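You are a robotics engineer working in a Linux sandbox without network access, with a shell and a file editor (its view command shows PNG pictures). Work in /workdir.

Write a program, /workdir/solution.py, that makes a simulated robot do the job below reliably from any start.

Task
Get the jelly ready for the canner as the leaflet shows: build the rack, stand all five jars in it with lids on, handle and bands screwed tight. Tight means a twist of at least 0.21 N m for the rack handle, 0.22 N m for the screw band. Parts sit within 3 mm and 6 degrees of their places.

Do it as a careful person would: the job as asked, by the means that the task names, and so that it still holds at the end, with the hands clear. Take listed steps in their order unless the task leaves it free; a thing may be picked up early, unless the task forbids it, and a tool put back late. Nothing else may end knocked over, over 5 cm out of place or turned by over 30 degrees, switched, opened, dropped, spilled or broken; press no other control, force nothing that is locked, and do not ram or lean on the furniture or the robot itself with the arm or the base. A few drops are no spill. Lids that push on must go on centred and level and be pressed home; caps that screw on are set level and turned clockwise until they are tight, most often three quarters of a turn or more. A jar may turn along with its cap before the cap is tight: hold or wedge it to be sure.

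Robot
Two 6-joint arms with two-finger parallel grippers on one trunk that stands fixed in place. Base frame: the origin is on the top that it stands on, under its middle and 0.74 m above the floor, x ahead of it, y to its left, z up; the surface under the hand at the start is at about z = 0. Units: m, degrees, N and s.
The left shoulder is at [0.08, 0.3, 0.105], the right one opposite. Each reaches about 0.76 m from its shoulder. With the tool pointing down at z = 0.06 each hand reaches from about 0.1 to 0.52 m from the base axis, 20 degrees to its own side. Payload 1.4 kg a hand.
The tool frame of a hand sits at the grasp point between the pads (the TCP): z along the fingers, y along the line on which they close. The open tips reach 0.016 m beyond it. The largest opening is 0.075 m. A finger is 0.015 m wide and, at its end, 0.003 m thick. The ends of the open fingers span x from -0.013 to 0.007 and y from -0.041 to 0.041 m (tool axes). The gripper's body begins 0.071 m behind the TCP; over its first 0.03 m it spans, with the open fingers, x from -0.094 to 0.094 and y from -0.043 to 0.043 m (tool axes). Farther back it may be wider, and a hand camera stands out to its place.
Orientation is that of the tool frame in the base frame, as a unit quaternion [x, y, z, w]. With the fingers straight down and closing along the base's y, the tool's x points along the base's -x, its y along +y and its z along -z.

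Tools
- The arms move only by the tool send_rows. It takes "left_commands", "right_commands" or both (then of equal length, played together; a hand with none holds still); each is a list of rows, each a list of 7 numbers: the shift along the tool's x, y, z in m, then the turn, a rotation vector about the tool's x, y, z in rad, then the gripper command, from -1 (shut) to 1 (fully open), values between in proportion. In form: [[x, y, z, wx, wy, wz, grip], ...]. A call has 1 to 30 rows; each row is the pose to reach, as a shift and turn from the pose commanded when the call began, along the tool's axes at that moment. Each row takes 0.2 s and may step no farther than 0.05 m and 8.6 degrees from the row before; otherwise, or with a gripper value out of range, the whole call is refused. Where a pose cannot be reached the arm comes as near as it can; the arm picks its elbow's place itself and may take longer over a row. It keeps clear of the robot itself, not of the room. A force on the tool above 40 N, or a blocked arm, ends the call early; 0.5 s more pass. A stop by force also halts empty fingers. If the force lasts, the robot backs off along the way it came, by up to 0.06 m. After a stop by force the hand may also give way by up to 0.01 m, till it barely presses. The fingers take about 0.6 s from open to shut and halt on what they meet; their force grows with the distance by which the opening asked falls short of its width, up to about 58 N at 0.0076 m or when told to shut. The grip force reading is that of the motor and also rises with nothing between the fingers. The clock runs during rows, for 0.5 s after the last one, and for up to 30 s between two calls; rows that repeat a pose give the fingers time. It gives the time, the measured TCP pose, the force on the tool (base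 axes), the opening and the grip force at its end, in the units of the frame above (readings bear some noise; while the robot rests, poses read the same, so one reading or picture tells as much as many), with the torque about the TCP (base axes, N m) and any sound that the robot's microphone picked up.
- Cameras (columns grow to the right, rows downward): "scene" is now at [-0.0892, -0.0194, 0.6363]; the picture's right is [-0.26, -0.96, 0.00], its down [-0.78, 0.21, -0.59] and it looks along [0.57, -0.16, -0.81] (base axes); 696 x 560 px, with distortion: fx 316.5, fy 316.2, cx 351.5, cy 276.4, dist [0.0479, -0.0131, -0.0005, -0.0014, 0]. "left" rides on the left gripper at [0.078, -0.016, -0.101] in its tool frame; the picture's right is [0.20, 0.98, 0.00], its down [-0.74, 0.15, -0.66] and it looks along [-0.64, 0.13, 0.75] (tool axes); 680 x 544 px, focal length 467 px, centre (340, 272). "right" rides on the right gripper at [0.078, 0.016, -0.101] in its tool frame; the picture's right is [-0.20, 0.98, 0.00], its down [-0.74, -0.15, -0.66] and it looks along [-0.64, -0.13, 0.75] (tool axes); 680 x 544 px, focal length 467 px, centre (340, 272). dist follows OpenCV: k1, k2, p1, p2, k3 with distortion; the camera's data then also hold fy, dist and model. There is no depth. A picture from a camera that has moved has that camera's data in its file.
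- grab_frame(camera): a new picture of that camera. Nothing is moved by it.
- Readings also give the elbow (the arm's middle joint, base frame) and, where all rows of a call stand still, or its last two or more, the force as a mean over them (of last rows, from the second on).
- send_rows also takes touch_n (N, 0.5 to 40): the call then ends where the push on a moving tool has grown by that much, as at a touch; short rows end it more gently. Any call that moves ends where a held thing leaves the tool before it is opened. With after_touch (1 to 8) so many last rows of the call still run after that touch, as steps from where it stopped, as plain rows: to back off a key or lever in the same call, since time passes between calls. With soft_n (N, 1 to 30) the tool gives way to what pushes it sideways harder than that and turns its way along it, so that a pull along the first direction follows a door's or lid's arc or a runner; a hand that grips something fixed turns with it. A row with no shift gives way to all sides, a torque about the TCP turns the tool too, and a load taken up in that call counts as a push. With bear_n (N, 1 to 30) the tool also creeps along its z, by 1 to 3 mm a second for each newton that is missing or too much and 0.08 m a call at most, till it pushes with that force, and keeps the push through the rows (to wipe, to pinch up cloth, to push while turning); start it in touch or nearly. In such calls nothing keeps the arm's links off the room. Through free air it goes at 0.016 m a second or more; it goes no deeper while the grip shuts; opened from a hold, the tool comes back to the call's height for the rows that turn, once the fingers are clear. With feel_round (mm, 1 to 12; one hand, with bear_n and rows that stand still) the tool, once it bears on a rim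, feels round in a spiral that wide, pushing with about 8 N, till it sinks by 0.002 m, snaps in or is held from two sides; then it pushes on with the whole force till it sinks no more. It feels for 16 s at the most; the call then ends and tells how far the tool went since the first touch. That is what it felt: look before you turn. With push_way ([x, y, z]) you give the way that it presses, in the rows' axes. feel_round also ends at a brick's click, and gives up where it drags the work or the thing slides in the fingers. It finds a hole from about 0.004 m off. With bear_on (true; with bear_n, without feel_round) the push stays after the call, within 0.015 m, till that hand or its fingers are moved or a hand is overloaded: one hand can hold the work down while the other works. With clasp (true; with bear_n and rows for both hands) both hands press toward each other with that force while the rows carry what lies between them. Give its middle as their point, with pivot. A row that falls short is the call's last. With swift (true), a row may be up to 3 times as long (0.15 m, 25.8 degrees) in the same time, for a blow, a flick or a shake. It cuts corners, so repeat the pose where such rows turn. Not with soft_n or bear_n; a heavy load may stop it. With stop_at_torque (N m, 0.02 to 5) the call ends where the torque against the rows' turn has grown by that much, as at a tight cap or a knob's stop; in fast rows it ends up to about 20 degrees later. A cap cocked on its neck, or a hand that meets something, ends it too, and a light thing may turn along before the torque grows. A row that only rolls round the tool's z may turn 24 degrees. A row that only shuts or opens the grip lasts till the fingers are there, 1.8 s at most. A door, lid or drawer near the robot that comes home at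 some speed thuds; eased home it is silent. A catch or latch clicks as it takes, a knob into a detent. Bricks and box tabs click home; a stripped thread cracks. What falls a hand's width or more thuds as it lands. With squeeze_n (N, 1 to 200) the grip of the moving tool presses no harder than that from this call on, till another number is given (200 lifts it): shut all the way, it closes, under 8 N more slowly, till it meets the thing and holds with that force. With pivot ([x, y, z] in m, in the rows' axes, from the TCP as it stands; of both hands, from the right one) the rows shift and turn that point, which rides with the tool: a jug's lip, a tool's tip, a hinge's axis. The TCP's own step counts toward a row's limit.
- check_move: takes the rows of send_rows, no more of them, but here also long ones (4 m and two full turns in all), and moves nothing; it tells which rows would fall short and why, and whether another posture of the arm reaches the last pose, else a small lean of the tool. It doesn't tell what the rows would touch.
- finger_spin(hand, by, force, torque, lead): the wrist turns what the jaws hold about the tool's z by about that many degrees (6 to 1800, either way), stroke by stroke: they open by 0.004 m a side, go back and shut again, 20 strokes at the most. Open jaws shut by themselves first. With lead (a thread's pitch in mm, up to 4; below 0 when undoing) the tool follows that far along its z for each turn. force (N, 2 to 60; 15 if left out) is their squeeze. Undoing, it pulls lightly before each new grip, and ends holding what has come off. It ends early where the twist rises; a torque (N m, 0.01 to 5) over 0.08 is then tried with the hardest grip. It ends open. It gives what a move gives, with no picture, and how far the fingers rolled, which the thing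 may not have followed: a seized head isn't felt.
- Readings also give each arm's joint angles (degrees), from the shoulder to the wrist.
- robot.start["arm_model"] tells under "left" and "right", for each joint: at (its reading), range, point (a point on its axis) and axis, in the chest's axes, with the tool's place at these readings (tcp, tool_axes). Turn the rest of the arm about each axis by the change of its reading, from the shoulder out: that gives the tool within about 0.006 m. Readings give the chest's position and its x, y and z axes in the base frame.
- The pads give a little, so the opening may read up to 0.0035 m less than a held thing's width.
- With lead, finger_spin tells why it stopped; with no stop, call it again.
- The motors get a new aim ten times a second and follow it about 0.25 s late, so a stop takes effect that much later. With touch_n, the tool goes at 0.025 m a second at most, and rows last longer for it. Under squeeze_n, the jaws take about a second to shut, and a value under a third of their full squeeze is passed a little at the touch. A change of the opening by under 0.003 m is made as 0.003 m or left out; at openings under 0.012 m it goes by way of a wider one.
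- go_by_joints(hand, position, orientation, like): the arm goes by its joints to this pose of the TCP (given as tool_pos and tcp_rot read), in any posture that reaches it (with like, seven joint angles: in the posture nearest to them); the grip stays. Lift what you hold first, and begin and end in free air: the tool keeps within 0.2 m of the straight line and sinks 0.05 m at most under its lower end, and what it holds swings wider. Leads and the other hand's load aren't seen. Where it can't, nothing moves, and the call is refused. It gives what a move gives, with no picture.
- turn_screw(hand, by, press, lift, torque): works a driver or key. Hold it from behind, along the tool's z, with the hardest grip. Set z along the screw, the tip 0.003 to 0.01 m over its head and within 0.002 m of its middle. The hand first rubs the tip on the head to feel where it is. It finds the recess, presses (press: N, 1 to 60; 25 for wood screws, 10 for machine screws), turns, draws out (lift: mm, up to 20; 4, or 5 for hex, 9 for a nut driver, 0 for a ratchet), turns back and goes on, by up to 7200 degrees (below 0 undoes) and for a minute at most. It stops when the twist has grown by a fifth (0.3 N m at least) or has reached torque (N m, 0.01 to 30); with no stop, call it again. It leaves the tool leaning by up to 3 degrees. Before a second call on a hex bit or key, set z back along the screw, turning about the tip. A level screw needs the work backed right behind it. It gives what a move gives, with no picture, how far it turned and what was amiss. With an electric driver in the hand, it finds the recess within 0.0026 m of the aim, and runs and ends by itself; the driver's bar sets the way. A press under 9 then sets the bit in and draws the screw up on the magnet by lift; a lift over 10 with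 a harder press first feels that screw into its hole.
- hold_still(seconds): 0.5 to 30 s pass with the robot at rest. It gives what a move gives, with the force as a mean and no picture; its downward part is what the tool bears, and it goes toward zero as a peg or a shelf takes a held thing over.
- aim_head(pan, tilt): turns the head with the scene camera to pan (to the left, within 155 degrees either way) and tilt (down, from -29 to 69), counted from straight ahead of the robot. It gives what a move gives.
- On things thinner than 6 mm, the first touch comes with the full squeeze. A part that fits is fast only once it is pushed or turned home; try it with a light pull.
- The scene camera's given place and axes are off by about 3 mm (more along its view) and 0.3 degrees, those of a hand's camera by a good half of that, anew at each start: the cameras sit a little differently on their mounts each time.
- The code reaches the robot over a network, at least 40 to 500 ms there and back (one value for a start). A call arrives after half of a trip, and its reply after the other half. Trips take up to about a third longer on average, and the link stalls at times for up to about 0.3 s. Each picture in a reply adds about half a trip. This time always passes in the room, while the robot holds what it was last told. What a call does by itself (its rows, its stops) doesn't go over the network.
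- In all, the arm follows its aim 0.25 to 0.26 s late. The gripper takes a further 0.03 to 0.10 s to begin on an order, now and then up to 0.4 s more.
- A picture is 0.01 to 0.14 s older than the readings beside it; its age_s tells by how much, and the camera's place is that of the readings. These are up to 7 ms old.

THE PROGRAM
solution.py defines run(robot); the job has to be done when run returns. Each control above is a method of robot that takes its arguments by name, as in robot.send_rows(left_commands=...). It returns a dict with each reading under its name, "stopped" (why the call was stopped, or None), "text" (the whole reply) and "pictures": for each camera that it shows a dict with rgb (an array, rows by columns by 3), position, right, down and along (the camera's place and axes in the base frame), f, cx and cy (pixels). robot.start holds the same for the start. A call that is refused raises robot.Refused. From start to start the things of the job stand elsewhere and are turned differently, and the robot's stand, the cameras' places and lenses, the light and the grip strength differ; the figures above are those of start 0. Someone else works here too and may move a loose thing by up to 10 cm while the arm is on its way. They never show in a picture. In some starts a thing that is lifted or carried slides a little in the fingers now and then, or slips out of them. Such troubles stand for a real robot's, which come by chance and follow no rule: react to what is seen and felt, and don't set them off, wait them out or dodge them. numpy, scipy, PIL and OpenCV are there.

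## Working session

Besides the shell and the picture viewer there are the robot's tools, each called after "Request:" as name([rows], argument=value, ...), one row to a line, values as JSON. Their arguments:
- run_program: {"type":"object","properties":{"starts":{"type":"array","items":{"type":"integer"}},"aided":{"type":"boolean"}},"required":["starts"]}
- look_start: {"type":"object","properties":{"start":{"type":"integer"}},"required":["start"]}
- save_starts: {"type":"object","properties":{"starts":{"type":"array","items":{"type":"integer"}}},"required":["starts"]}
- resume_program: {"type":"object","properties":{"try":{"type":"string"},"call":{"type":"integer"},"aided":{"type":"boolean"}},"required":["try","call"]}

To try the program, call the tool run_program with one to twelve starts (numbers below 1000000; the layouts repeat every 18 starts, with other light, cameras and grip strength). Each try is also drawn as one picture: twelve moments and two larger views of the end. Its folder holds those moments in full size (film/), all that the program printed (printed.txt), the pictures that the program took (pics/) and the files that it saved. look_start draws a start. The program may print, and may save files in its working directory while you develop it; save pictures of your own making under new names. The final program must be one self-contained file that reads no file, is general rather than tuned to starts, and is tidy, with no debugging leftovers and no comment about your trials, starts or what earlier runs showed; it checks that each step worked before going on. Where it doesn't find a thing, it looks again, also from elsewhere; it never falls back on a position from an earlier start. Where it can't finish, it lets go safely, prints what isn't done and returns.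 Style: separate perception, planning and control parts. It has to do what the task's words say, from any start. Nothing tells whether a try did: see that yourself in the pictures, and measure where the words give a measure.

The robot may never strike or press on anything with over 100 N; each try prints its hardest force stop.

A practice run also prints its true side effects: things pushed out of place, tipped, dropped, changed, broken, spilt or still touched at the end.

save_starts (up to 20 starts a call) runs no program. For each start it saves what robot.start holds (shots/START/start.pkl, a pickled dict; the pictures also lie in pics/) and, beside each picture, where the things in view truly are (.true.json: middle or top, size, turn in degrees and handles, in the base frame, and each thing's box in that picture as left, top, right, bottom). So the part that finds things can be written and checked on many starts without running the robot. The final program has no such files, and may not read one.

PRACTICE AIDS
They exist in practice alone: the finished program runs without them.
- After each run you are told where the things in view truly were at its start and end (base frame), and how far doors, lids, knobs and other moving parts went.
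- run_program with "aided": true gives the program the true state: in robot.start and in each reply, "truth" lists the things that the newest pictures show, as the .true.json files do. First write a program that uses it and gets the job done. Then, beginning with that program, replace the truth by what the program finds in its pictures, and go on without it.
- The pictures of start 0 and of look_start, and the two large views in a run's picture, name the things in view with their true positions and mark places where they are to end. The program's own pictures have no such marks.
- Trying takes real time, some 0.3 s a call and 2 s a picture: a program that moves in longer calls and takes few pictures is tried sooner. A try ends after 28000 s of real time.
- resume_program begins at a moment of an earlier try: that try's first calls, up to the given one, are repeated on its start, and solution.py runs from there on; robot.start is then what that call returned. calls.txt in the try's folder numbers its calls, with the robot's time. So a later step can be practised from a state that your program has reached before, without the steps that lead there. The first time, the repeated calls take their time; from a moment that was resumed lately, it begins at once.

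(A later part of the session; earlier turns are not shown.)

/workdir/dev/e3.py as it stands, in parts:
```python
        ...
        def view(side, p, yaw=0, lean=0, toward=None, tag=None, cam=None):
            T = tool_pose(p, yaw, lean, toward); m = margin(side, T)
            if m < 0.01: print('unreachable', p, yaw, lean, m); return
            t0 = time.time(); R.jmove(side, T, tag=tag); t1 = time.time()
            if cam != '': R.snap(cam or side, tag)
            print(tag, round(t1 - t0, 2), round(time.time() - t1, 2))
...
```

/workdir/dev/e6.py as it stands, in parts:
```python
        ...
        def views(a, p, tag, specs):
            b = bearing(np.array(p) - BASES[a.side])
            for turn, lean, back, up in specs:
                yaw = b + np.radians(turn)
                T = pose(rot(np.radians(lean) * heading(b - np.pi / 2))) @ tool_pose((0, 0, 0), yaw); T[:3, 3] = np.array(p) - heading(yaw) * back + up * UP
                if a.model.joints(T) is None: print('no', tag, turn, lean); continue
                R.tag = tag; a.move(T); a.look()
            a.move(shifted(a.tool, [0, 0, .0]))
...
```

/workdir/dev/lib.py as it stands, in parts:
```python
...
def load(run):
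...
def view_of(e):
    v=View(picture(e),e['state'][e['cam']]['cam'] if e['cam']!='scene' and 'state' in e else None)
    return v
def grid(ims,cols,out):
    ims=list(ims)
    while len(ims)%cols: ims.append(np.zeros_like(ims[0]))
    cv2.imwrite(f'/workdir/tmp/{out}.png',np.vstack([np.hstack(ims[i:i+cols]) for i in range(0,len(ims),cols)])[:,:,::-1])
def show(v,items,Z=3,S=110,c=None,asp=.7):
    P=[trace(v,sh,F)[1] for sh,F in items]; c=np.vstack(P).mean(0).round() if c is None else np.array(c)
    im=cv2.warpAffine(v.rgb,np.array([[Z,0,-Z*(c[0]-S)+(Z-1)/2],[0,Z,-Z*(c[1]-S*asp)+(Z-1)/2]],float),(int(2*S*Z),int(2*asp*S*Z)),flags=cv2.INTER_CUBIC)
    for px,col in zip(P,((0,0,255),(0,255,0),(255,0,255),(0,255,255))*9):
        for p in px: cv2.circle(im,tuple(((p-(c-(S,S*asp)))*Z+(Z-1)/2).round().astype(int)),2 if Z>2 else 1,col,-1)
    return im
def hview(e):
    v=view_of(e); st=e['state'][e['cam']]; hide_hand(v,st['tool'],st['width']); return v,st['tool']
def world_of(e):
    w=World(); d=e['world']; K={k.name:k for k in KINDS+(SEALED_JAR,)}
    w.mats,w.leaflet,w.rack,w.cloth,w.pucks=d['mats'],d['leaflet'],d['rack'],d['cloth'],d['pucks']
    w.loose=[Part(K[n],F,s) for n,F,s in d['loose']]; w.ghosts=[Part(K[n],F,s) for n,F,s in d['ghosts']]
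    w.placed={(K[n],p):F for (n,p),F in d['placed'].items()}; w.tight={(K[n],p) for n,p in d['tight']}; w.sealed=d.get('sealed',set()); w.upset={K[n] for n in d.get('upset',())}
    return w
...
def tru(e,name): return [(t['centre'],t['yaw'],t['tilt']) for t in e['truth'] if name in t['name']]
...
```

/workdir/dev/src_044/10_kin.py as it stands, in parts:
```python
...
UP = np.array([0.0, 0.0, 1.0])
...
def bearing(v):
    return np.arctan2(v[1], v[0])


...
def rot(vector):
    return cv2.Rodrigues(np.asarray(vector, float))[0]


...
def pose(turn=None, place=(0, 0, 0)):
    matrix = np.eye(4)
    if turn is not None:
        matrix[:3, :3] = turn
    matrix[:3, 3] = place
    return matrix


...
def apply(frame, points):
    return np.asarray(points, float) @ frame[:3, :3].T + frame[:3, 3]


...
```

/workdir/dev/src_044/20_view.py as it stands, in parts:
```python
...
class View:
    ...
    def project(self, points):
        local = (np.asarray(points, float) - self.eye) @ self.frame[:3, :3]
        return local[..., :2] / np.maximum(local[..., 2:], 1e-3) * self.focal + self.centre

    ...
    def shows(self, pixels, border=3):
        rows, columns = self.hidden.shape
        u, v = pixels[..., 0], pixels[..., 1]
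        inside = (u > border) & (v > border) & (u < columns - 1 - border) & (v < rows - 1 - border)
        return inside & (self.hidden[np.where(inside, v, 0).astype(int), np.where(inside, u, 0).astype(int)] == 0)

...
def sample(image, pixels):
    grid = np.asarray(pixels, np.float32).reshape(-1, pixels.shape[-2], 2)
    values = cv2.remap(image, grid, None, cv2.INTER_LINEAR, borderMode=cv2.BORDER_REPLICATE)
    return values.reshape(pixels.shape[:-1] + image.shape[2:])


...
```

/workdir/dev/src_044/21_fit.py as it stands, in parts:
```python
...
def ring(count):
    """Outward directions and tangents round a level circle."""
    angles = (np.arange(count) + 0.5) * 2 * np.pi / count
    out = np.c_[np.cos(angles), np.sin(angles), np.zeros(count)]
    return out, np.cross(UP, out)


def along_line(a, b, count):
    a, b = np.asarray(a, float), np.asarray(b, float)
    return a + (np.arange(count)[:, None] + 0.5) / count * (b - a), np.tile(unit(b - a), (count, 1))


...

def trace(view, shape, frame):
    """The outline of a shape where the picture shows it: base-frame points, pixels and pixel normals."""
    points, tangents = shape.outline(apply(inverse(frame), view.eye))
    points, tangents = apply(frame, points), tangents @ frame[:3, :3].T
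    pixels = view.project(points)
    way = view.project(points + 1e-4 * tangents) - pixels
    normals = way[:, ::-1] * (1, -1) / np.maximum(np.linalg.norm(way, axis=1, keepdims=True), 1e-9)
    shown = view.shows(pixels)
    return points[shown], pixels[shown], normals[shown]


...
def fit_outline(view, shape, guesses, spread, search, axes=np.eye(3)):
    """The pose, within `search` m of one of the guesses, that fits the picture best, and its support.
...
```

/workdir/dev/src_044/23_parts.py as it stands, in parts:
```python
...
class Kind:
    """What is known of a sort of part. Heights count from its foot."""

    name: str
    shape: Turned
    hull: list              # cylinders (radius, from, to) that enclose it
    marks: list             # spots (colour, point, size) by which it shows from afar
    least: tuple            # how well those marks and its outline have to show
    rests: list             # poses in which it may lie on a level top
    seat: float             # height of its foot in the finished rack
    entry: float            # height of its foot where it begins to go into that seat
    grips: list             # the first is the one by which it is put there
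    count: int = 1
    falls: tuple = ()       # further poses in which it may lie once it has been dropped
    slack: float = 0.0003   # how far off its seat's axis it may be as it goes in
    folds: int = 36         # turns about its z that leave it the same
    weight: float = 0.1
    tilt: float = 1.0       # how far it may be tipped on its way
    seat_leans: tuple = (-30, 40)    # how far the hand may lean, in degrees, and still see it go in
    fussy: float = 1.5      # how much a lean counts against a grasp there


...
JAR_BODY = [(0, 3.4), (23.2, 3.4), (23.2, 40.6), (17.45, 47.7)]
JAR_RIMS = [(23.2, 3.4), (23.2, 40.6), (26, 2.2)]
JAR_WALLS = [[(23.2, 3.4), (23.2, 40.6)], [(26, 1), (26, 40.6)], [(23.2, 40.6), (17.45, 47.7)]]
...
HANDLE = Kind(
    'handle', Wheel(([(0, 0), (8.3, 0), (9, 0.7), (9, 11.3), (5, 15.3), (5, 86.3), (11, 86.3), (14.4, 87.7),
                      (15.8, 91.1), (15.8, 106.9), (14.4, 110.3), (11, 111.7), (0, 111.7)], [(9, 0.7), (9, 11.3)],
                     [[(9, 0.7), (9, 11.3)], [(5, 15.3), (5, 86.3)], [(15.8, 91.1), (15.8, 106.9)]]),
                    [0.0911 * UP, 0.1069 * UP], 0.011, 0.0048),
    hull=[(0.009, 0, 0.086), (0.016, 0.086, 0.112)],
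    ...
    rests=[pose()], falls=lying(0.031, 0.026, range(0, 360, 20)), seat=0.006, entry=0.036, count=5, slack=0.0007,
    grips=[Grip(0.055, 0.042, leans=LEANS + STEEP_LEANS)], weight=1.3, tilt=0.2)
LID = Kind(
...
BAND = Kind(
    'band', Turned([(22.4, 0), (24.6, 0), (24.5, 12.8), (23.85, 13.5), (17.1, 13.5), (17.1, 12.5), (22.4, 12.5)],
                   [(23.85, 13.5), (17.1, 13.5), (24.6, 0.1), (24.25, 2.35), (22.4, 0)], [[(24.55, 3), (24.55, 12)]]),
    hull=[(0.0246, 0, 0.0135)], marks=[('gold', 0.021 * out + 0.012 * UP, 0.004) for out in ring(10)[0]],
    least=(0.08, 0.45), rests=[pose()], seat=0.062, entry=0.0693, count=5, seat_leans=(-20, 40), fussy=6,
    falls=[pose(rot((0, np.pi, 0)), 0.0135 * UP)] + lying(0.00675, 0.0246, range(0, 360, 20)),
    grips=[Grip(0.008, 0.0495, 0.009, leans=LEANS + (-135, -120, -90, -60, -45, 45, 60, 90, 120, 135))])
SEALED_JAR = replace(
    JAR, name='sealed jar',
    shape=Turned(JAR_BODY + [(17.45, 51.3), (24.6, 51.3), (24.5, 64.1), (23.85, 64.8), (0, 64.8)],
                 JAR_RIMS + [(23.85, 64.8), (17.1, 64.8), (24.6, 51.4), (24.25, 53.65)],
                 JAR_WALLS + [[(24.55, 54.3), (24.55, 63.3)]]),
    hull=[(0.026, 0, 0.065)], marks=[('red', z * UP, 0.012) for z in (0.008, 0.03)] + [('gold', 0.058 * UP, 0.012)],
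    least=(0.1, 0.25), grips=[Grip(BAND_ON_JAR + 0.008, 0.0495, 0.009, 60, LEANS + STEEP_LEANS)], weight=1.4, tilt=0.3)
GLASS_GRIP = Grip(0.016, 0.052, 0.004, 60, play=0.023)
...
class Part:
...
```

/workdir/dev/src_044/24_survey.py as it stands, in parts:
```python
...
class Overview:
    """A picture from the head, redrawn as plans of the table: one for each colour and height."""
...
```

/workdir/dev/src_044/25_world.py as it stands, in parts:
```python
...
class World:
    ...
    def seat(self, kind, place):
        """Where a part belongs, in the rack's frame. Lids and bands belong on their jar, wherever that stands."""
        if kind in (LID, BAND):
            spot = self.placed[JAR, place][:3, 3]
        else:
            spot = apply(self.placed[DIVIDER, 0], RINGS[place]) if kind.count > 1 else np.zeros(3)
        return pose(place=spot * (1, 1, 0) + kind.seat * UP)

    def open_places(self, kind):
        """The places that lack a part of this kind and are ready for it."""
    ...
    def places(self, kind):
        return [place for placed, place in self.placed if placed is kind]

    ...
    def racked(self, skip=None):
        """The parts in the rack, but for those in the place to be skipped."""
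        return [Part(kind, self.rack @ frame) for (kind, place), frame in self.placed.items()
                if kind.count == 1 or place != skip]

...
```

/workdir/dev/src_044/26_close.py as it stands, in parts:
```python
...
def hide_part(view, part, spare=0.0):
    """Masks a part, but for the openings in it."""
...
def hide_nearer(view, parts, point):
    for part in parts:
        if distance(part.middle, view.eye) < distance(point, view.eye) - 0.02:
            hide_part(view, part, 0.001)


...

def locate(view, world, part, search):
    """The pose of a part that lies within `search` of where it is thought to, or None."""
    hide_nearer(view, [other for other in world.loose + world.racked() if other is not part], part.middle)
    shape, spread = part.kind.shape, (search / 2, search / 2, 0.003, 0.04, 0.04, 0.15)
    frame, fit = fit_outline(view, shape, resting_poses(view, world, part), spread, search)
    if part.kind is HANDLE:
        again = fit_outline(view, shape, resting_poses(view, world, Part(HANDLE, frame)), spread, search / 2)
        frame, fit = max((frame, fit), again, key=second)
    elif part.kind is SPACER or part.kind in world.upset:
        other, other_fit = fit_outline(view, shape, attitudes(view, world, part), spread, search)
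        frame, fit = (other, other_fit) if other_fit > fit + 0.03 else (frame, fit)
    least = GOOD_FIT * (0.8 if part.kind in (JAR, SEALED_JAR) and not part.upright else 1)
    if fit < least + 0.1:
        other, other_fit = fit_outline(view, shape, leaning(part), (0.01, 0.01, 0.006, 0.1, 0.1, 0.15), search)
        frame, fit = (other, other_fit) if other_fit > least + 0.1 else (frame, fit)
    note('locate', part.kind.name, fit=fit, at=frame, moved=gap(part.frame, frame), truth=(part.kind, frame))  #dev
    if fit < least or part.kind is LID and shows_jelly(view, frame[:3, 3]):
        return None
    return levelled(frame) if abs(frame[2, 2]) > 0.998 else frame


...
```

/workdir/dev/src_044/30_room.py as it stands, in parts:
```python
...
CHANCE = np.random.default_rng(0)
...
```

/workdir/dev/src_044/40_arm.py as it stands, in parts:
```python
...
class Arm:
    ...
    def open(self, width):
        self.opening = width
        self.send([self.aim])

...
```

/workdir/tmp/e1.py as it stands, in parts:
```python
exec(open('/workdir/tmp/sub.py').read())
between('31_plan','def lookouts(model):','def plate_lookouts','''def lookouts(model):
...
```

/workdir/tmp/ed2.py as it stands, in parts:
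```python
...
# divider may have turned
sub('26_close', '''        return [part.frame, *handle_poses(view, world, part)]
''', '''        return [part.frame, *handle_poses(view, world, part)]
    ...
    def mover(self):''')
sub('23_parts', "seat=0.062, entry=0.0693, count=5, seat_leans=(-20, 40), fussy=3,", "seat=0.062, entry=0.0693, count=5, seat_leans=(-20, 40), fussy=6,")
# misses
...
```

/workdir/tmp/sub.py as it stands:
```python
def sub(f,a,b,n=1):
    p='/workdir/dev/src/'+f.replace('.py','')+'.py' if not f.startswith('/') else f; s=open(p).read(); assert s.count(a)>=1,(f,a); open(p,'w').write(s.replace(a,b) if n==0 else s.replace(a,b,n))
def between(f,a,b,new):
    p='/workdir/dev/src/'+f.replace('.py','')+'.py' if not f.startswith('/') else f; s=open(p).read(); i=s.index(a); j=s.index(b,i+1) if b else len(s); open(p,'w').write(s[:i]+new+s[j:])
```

```bash
cd /workdir; cat > tmp/cr.py <<'EOF'
exec(open('/workdir/dev/lib.py').read())
import time
ims=[]
for run,n in (('113',274),('115',236),('115',238),('115',242)):
    log,P=load('044_start'+run); e=P[n]; w=world_of(e); v,tool=hview(e)
    place=w.open_places(SEALED_JAR)[0]; seat=w.rack@w.seat(SEALED_JAR,place)
    hide_nearer(v,w.racked(),seat[:3,3])
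    t0=time.time(); res=[]
    for tilt in (0,25,45,65,90):
      for way in ring(12 if tilt else 1)[0]:
        g=pose(rot(np.radians(tilt)*np.cross(UP,way)),seat[:3,3]*(1,1,0)+0.012*way*(tilt>0)+(0.053 if tilt else 0.037)*UP)@pose(place=-0.031*UP)
        f,fit=fit_outline(v,SEALED_JAR.shape,[g],(0.01,0.01,0.005,0.15,0.15,0.15),0.02)
        res.append((fit,tilt,round(np.degrees(bearing(way))),f))
    res.sort(key=first,reverse=True)
    print(run,n,round(time.time()-t0,1),[(np.round(c,3),y,t) for c,y,t in tru(e,'jelly') if t>10],seat[:3,3])
    for fit,tilt,b,f in res[:5]: print('  %.2f'%fit,tilt,b,apply(f,0.031*UP),'tilt %.0f'%np.degrees(np.arccos(f[2,2])),'to %.0f'%np.degrees(bearing(f[:3,2])))
    ims.append(show(v,[(SEALED_JAR.shape,res[0][3])],Z=2,S=170))
grid(ims,2,'o')
EOF
python3 tmp/cr.py
```

```text
113 274 4.9 [(array([0.319, 0.228, 0.054]), -112.0, 57)] [0.315 0.227 0.006]
  0.40 65 45 [0.321 0.228 0.054] tilt 65 to 45
  0.40 45 135 [0.303 0.233 0.052] tilt 43 to 137
  0.40 45 -105 [0.316 0.22  0.054] tilt 43 to -104
  0.39 90 15 [0.313 0.223 0.049] tilt 89 to 15
  0.39 65 15 [0.314 0.228 0.048] tilt 63 to 19
115 236 5.4 [(array([ 0.306, -0.251,  0.053]), -142.0, 43)] [ 0.292 -0.248  0.006]
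  0.47 90 45 [ 0.302 -0.232  0.052] tilt 91 to 45
  0.44 45 -45 [ 0.3   -0.253  0.053] tilt 45 to -42
  0.43 25 105 [ 0.287 -0.242  0.054] tilt 25 to 104
  0.43 90 135 [ 0.285 -0.236  0.052] tilt 89 to 135
  0.42 25 165 [ 0.29  -0.24   0.053] tilt 25 to 166
115 238 5.3 [(array([ 0.306, -0.251,  0.053]), -142.0, 43)] [ 0.292 -0.248  0.006]
  0.48 65 165 [ 0.28  -0.245  0.053] tilt 65 to 161
  0.45 90 165 [ 0.274 -0.243  0.053] tilt 90 to 164
  0.44 25 105 [ 0.291 -0.238  0.053] tilt 27 to 103
  0.43 90 75 [ 0.29  -0.244  0.054] tilt 90 to 75
  0.43 90 -135 [ 0.284 -0.233  0.056] tilt 91 to -133
115 242 6.1 [(array([ 0.306, -0.251,  0.053]), -142.0, 43)] [ 0.294 -0.246  0.006]
  0.53 25 105 [ 0.288 -0.234  0.051] tilt 25 to 106
  0.52 65 75 [ 0.293 -0.241  0.051] tilt 64 to 76
  0.50 45 105 [ 0.287 -0.234  0.052] tilt 43 to 104
  0.48 45 75 [ 0.294 -0.236  0.053] tilt 45 to 73
  0.48 25 -105 [ 0.287 -0.25   0.052] tilt 23 to -106
```

View /workdir/tmp/o.png

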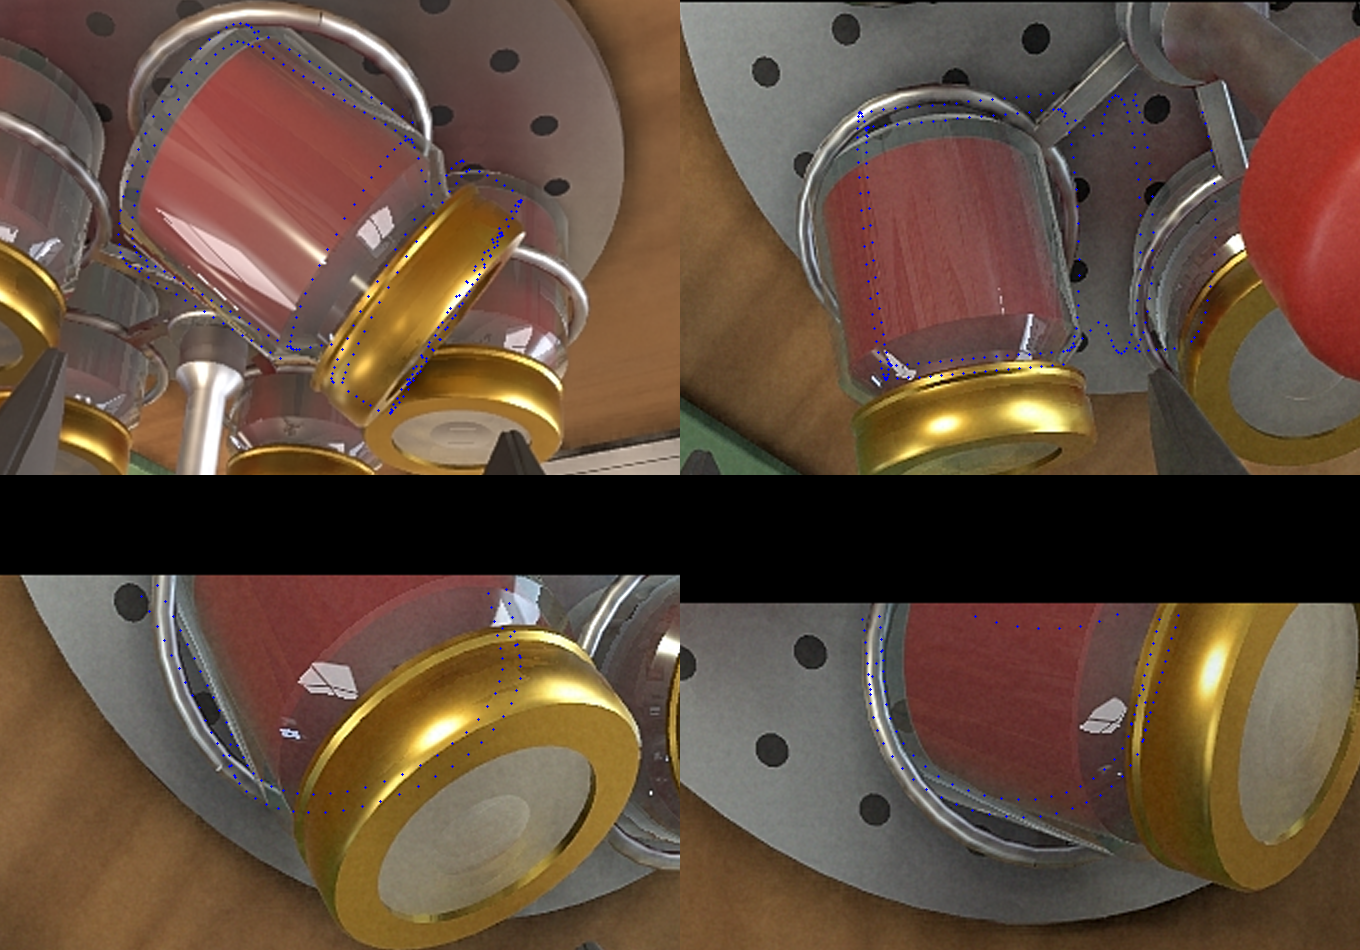

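```bash
cd /workdir; cat > tmp/cr.py <<'EOF'
exec(open('/workdir/dev/lib.py').read())
ims=[]
for run,n in (('113',274),('115',236),('115',238),('116',279),('116',119),('116',276)):
    log,P=load('044_start'+run); e=P[n]; w=world_of(e); v=hview(e)[0] if e['cam']!='scene' else view_of(e)
    o=Overview(v); im=np.dstack([o.shares['red'],o.shares['gold'],o.shares['steel']*.5])*255
    ims.append(cv2.resize(im.astype(np.uint8),(476,381)))
grid(ims,3,'o')
EOF
python3 tmp/cr.py
```

```text
(no output)
```

View /workdir/tmp/o.png

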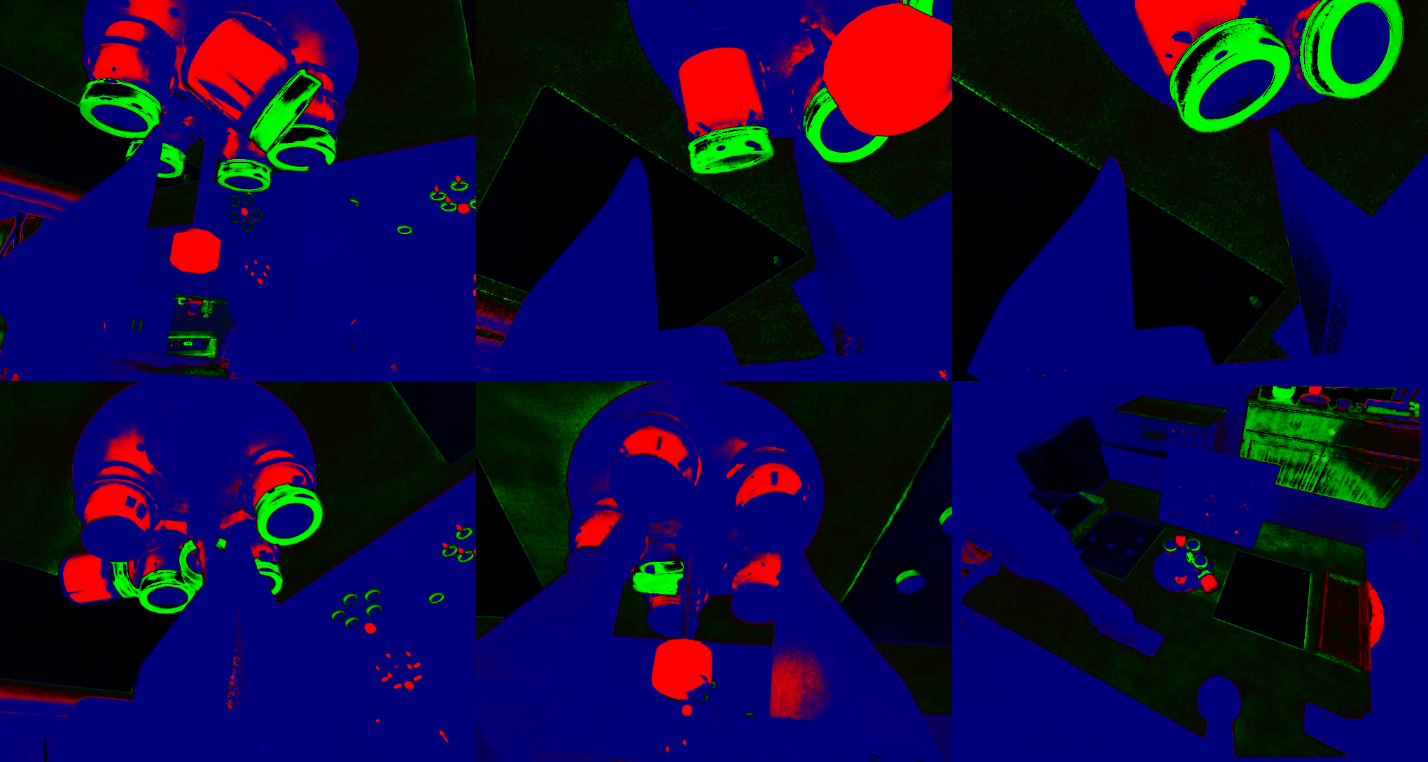

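```bash
cd /workdir; cat > tmp/e2.py <<'EOF'
exec(open('/workdir/tmp/sub.py').read())
sub('21_fit','def trace(view, shape, frame):','''class Paint:
    """The coloured surfaces of a round part: for each colour a line of (radius, height) in mm, with the inside on its left."""

    def __init__(self, **lines):
        out, self.patches = ring(16)[0], {}
        for colour, line in lines.items():
            points, faces = [], []
            for a, b in itertools.pairwise(np.array(line) / 1000):
                spots = along_line(a, b, int(np.linalg.norm(b - a) / 0.008) + 1)[0]
                outward, upward = (b - a) / len(spots)
                points += [radius * out + height * UP for radius, height in spots]
                faces += [radius * (upward * out - outward * UP) for radius, _ in spots]
            self.patches[colour] = np.vstack(points), np.vstack(faces)

    def match(self, view, shares, turns, places):
        """For each pose, how much more of the picture these surfaces cover in their own colour than in others."""
        total = 0
        for colour, patch in self.patches.items():
            points, faces = (vectors @ turns.transpose(0, 2, 1) for vectors in patch)
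            rays = view.eye - points - places[:, None]
            sizes = np.maximum(np.sum(faces * rays, -1), 0) / np.sum(rays ** 2, -1) ** 1.5
            pixels = view.project(view.eye - rays)
            total += np.sum(sizes * view.shows(pixels) * (sample(shares[colour], pixels) - 0.45), 1)
        return total


def trace(view, shape, frame):''')
sub('23_parts',"    falls: tuple = ()       #","    paint: Paint = None     # for finding it however it has fallen\n    falls: tuple = ()       #")
sub('23_parts',"JAR_RIMS = [","JELLY = [(0, 4), (23, 4), (23, 40), (17.5, 48), (17.5, 51)]\nJAR_RIMS = [")
sub('23_parts',"weight=1.3, tilt=0.2)","weight=1.3, tilt=0.2, paint=Paint(red=JELLY + [(0, 53)]))")
sub('23_parts',"weight=1.4, tilt=0.3)","weight=1.4, tilt=0.3,\n    paint=Paint(red=JELLY, gold=[(18, 51.3), (24.6, 51.3), (24.6, 64.8), (17.1, 64.8)]))")
sub('23_parts',"    falls=[pose(rot((0, np.pi, 0)), 0.0135","    paint=Paint(gold=[(17.1, 12.5), (22.4, 12.5), (22.4, 0), (24.6, 0), (24.6, 13.5), (17.1, 13.5)]),\n    falls=[pose(rot((0, np.pi, 0)), 0.0135")
sub('26_close','def locate(view, world, part, search):','''def by_colour(view, shares, part, reach):
    """The pose in any attitude, about within reach of a part's middle, in which it covers most of its own colours."""
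    half, count = part.kind.hull[-1][2] / 2 * UP, 1500
    turns, middles = Rotation.random(count, CHANCE), part.middle + CHANCE.uniform(-reach, reach, (count, 3))
    for scatter in np.geomspace(1, 0.04, 16):
        matrices = turns.as_matrix()
        merits = part.kind.paint.match(view, shares, matrices, middles - matrices @ half)
        ranks = np.argsort(-merits)[np.arange(count) % int(20 + 130 * scatter)]
        best = pose(matrices[ranks[0]], middles[ranks[0]] - matrices[ranks[0]] @ half)
        turns = Rotation.from_rotvec(CHANCE.normal(0, 0.35 * scatter, (count, 3))) * turns[ranks]
        middles = middles[ranks] + CHANCE.normal(0, 0.01 * scatter, (count, 3))
    return best


def locate(view, world, part, search):''')
EOF
python3 tmp/e2.py; cat > tmp/cr.py <<'EOF'
exec(open('/workdir/dev/lib.py').read())
import time,copy
ims=[]
for run,n,kind,at in (('113',274,SEALED_JAR,None),('115',236,SEALED_JAR,None),('115',238,SEALED_JAR,None),('115',242,SEALED_JAR,None),('116',279,SEALED_JAR,(.30,.16,.03)),('116',119,BAND,(.39,.25,.06)),('116',116,BAND,(.39,.25,.06)),('116',117,BAND,(.39,.25,.06)),('116',118,BAND,(.39,.25,.06))):
    log,P=load('044_start'+run); e=P[n]; w=world_of(e); v,tool=hview(e)
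    seat=w.rack@w.seat(SEALED_JAR,w.open_places(SEALED_JAR)[0]) if at is None else pose(place=at)
    part=Part(kind,seat)
    t0=time.time(); sh=Overview(v).shares
    v2=copy.copy(v); v2.hidden=v.hidden.copy()
    for p in w.racked():
        if p.kind is not BAND and (kind is not BAND or p.kind is SEALED_JAR): hide_part(v2,p,0.002)
    if kind is BAND: hide_nearer(v2,[p for p in w.racked() if p.kind is not BAND],part.middle)
    g=by_colour(v2,sh,part,0.03)
    hide_nearer(v,w.racked(),Part(kind,g).middle)
    f,fit=fit_outline(v,kind.shape,[g],(0.004,0.004,0.004,0.1,0.1,0.1),0.004)
    print(run,n,round(time.time()-t0,1),[(np.round(c,3),y,t) for c,y,t in tru(e,'jelly' if kind is not BAND else 'band') if t>10])
    for F in (g,f): print('  %.2f'%fit,Part(kind,F).middle,'tilt %.0f'%np.degrees(np.arccos(F[2,2])),'to %.0f'%np.degrees(bearing(F[:3,2])),kind.paint.match(v2,sh,F[None,:3,:3],F[None,:3,3]))
    ims.append(cv2.resize(show(v,[(kind.shape,g),(kind.shape,f)],Z=3,S=150 if kind is not BAND else 80),(480,336),interpolation=cv2.INTER_AREA))
grid(ims,3,'o')
EOF
python3 tmp/cr.py; head -16 dev/src/00_head.py
```

```text
113 274 0.9 [(array([0.319, 0.228, 0.054]), -112.0, 57)]
  0.37 [0.296 0.239 0.087] tilt 39 to -92 [0.055]
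  0.37 [0.293 0.236 0.085] tilt 38 to -93 [0.033]
115 236 0.9 [(array([ 0.306, -0.251,  0.053]), -142.0, 43)]
  0.54 [ 0.302 -0.253  0.054] tilt 41 to -32 [0.088]
  0.54 [ 0.303 -0.253  0.055] tilt 41 to -34 [0.07]
115 238 0.9 [(array([ 0.306, -0.251,  0.053]), -142.0, 43)]
  0.33 [ 0.291 -0.247  0.055] tilt 64 to -25 [0.058]
  0.33 [ 0.292 -0.251  0.056] tilt 64 to -25 [0.022]
115 242 0.9 [(array([ 0.306, -0.251,  0.053]), -142.0, 43)]
  0.38 [ 0.304 -0.244  0.032] tilt 66 to -10 [0.056]
  0.38 [ 0.308 -0.246  0.032] tilt 65 to -10 [0.022]
116 279 0.8 [(array([0.31 , 0.151, 0.028]), -56.0, 85)]
  0.32 [0.317 0.122 0.011] tilt 96 to 26 [0.015]
  0.32 [0.315 0.121 0.01 ] tilt 96 to 27 [0.011]
116 119 0.4 [(array([0.366, 0.246, 0.058]), -34.0, 122)]
  0.58 [0.334 0.235 0.096] tilt 140 to 175 [0.022]
  0.58 [0.335 0.238 0.097] tilt 138 to 177 [0.017]
116 116 0.4 [(array([0.366, 0.246, 0.058]), -34.0, 122)]
  0.29 [0.352 0.236 0.078] tilt 60 to 28 [0.016]
  0.29 [0.352 0.236 0.078] tilt 61 to 28 [0.012]
116 117 0.4 [(array([0.366, 0.246, 0.058]), -34.0, 122)]
  0.30 [0.328 0.24  0.103] tilt 42 to -7 [0.038]
  0.30 [0.328 0.244 0.103] tilt 44 to -9 [0.027]
116 118 0.4 [(array([0.366, 0.246, 0.058]), -34.0, 122)]
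  0.38 [0.345 0.234 0.093] tilt 124 to -172 [0.022]
  0.38 [0.345 0.234 0.093] tilt 124 to -173 [0.02]
import copy
import itertools
from collections import Counter
from contextlib import contextmanager, suppress
from dataclasses import dataclass, replace
from functools import cache, lru_cache
from operator import itemgetter

import cv2
import numpy as np
from scipy.optimize import least_squares
from scipy.spatial import cKDTree
from scipy.spatial.transform import Rotation

first, second = itemgetter(0), itemgetter(1)
```

View /workdir/tmp/o.png

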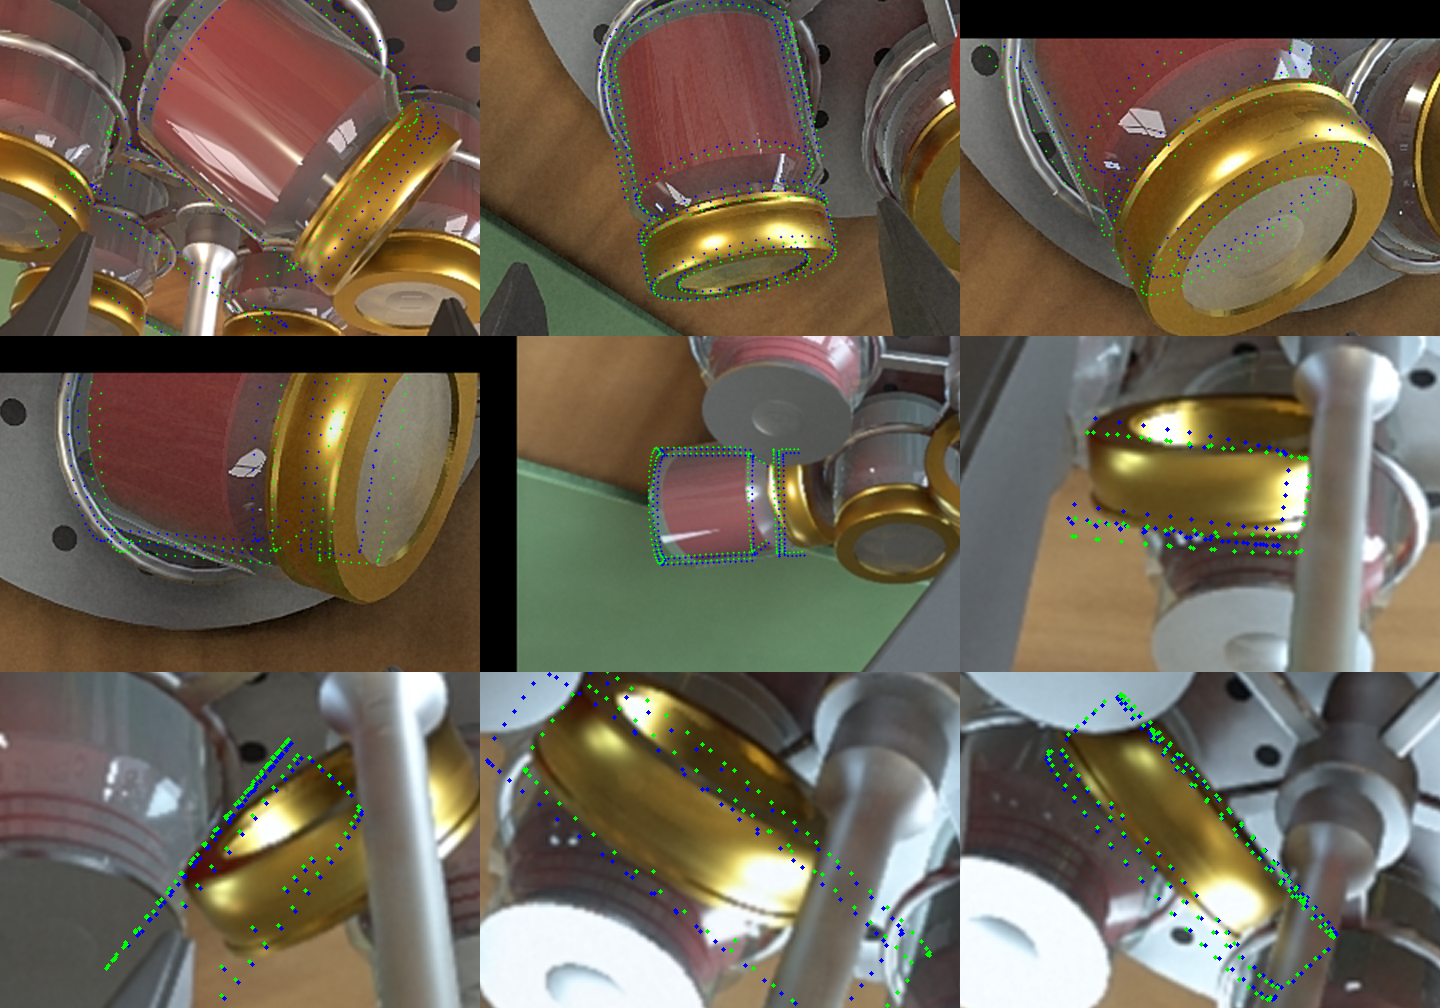

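```bash
cd /workdir; cat > tmp/cr.py <<'EOF'
exec(open('/workdir/dev/lib.py').read())
import time,copy
def by_colour(views, kind, middle, reach):
    half, count = kind.hull[-1][2] / 2 * UP, 2500
    turns, middles = Rotation.random(count, CHANCE), middle + CHANCE.uniform(-1, 1, (count, 3))*reach
    for scatter in np.geomspace(1, 0.04, 14):
        matrices = turns.as_matrix()
        merits = sum(kind.paint.match(view, shares, matrices, middles - matrices @ half) for view,shares in views)
        count=500
        ranks = np.argsort(-merits)[np.arange(count) % int(12 + 60 * scatter)]
        best = pose(matrices[ranks[0]], middles[ranks[0]] - matrices[ranks[0]] @ half)
        turns = Rotation.from_rotvec(CHANCE.normal(0, 0.45 * scatter, (count, 3))) * turns[ranks]
        middles = middles[ranks] + CHANCE.normal(0, 0.012 * scatter, (count, 3))
    return best,merits.max()
ims=[]
for run,kind,lo,hi in (('113',SEALED_JAR,275,296),('115',SEALED_JAR,239,256),('116',BAND,113,120),('116',BAND,120,131)):
    log,P=load('044_start'+run); w=world_of(P[lo]); views=[]; ns=[]
    for n in range(lo,min(hi,len(P))):
        e=P[n]
        if e['cam']=='scene': continue
        v,tool=hview(e)
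        if not v.shows(v.project(w.rack[:3,3]+0.04*UP),60) or np.linalg.norm(v.eye-w.rack[:3,3])<0.22: continue
        sh={k:cv2.GaussianBlur(x,(0,0),2) for k,x in Overview(v).shares.items()}
        for p in w.racked():
            if p.kind is not BAND and (kind is not BAND or p.kind in(SEALED_JAR,HANDLE)): hide_part(v,p,0.001)
        views.append((v,sh)); ns.append(n)
    print(run,ns,[(np.round(c,3),y,t) for c,y,t in tru(e,'jelly' if kind is not BAND else 'band') if t>10])
    if not views: continue
    for rep in range(3):
        t0=time.time(); g,m=by_colour(views,kind,w.rack[:3,3]+0.05*UP,np.array([.13,.13,.04]))
        F=g; print('  %.1f s'%(time.time()-t0),Part(kind,F).middle,'tilt %.0f'%np.degrees(np.arccos(F[2,2])),'to %.0f'%np.degrees(bearing(F[:3,2])),m)
    for n in ns[:3]:
        v=hview(P[n])[0]; ims.append(cv2.resize(show(v,[(kind.shape,g)],Z=3,S=100),(480,336),interpolation=cv2.INTER_AREA))
grid(ims,3,'o')
EOF
python3 tmp/cr.py
```

```text
113 [283, 294] [(array([0.319, 0.228, 0.054]), -112.0, 57)]
  0.5 s [0.323 0.233 0.058] tilt 50 to 50 0.044578529735220876
  0.5 s [0.327 0.231 0.052] tilt 49 to 45 0.044145827866429954
  0.5 s [0.325 0.231 0.054] tilt 50 to 45 0.04412334924743981
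115 [240, 245] [(array([ 0.306, -0.251,  0.053]), -142.0, 43)]
  0.5 s [ 0.305 -0.273  0.052] tilt 37 to -24 0.00962061878182213
  0.5 s [ 0.336 -0.303  0.014] tilt 24 to -41 0.00768726414195641
  0.5 s [ 0.329 -0.274  0.029] tilt 46 to -40 0.012607860077315076
116 [114, 115, 116, 117, 118, 119] [(array([0.366, 0.246, 0.058]), -34.0, 122)]
  0.7 s [0.364 0.249 0.065] tilt 133 to -169 0.07325752465632424
  0.7 s [0.364 0.249 0.064] tilt 50 to 18 0.07406394303484243
  0.7 s [0.363 0.249 0.064] tilt 51 to 16 0.07445328947251503
116 [123, 124, 125, 126, 127] [(array([0.366, 0.246, 0.058]), -34.0, 122)]
  0.6 s [0.364 0.249 0.063] tilt 51 to 18 0.05966721050263643
  0.6 s [0.364 0.249 0.063] tilt 51 to 19 0.05952933798273702
  0.6 s [0.364 0.249 0.063] tilt 51 to 15 0.06002476291875082
```

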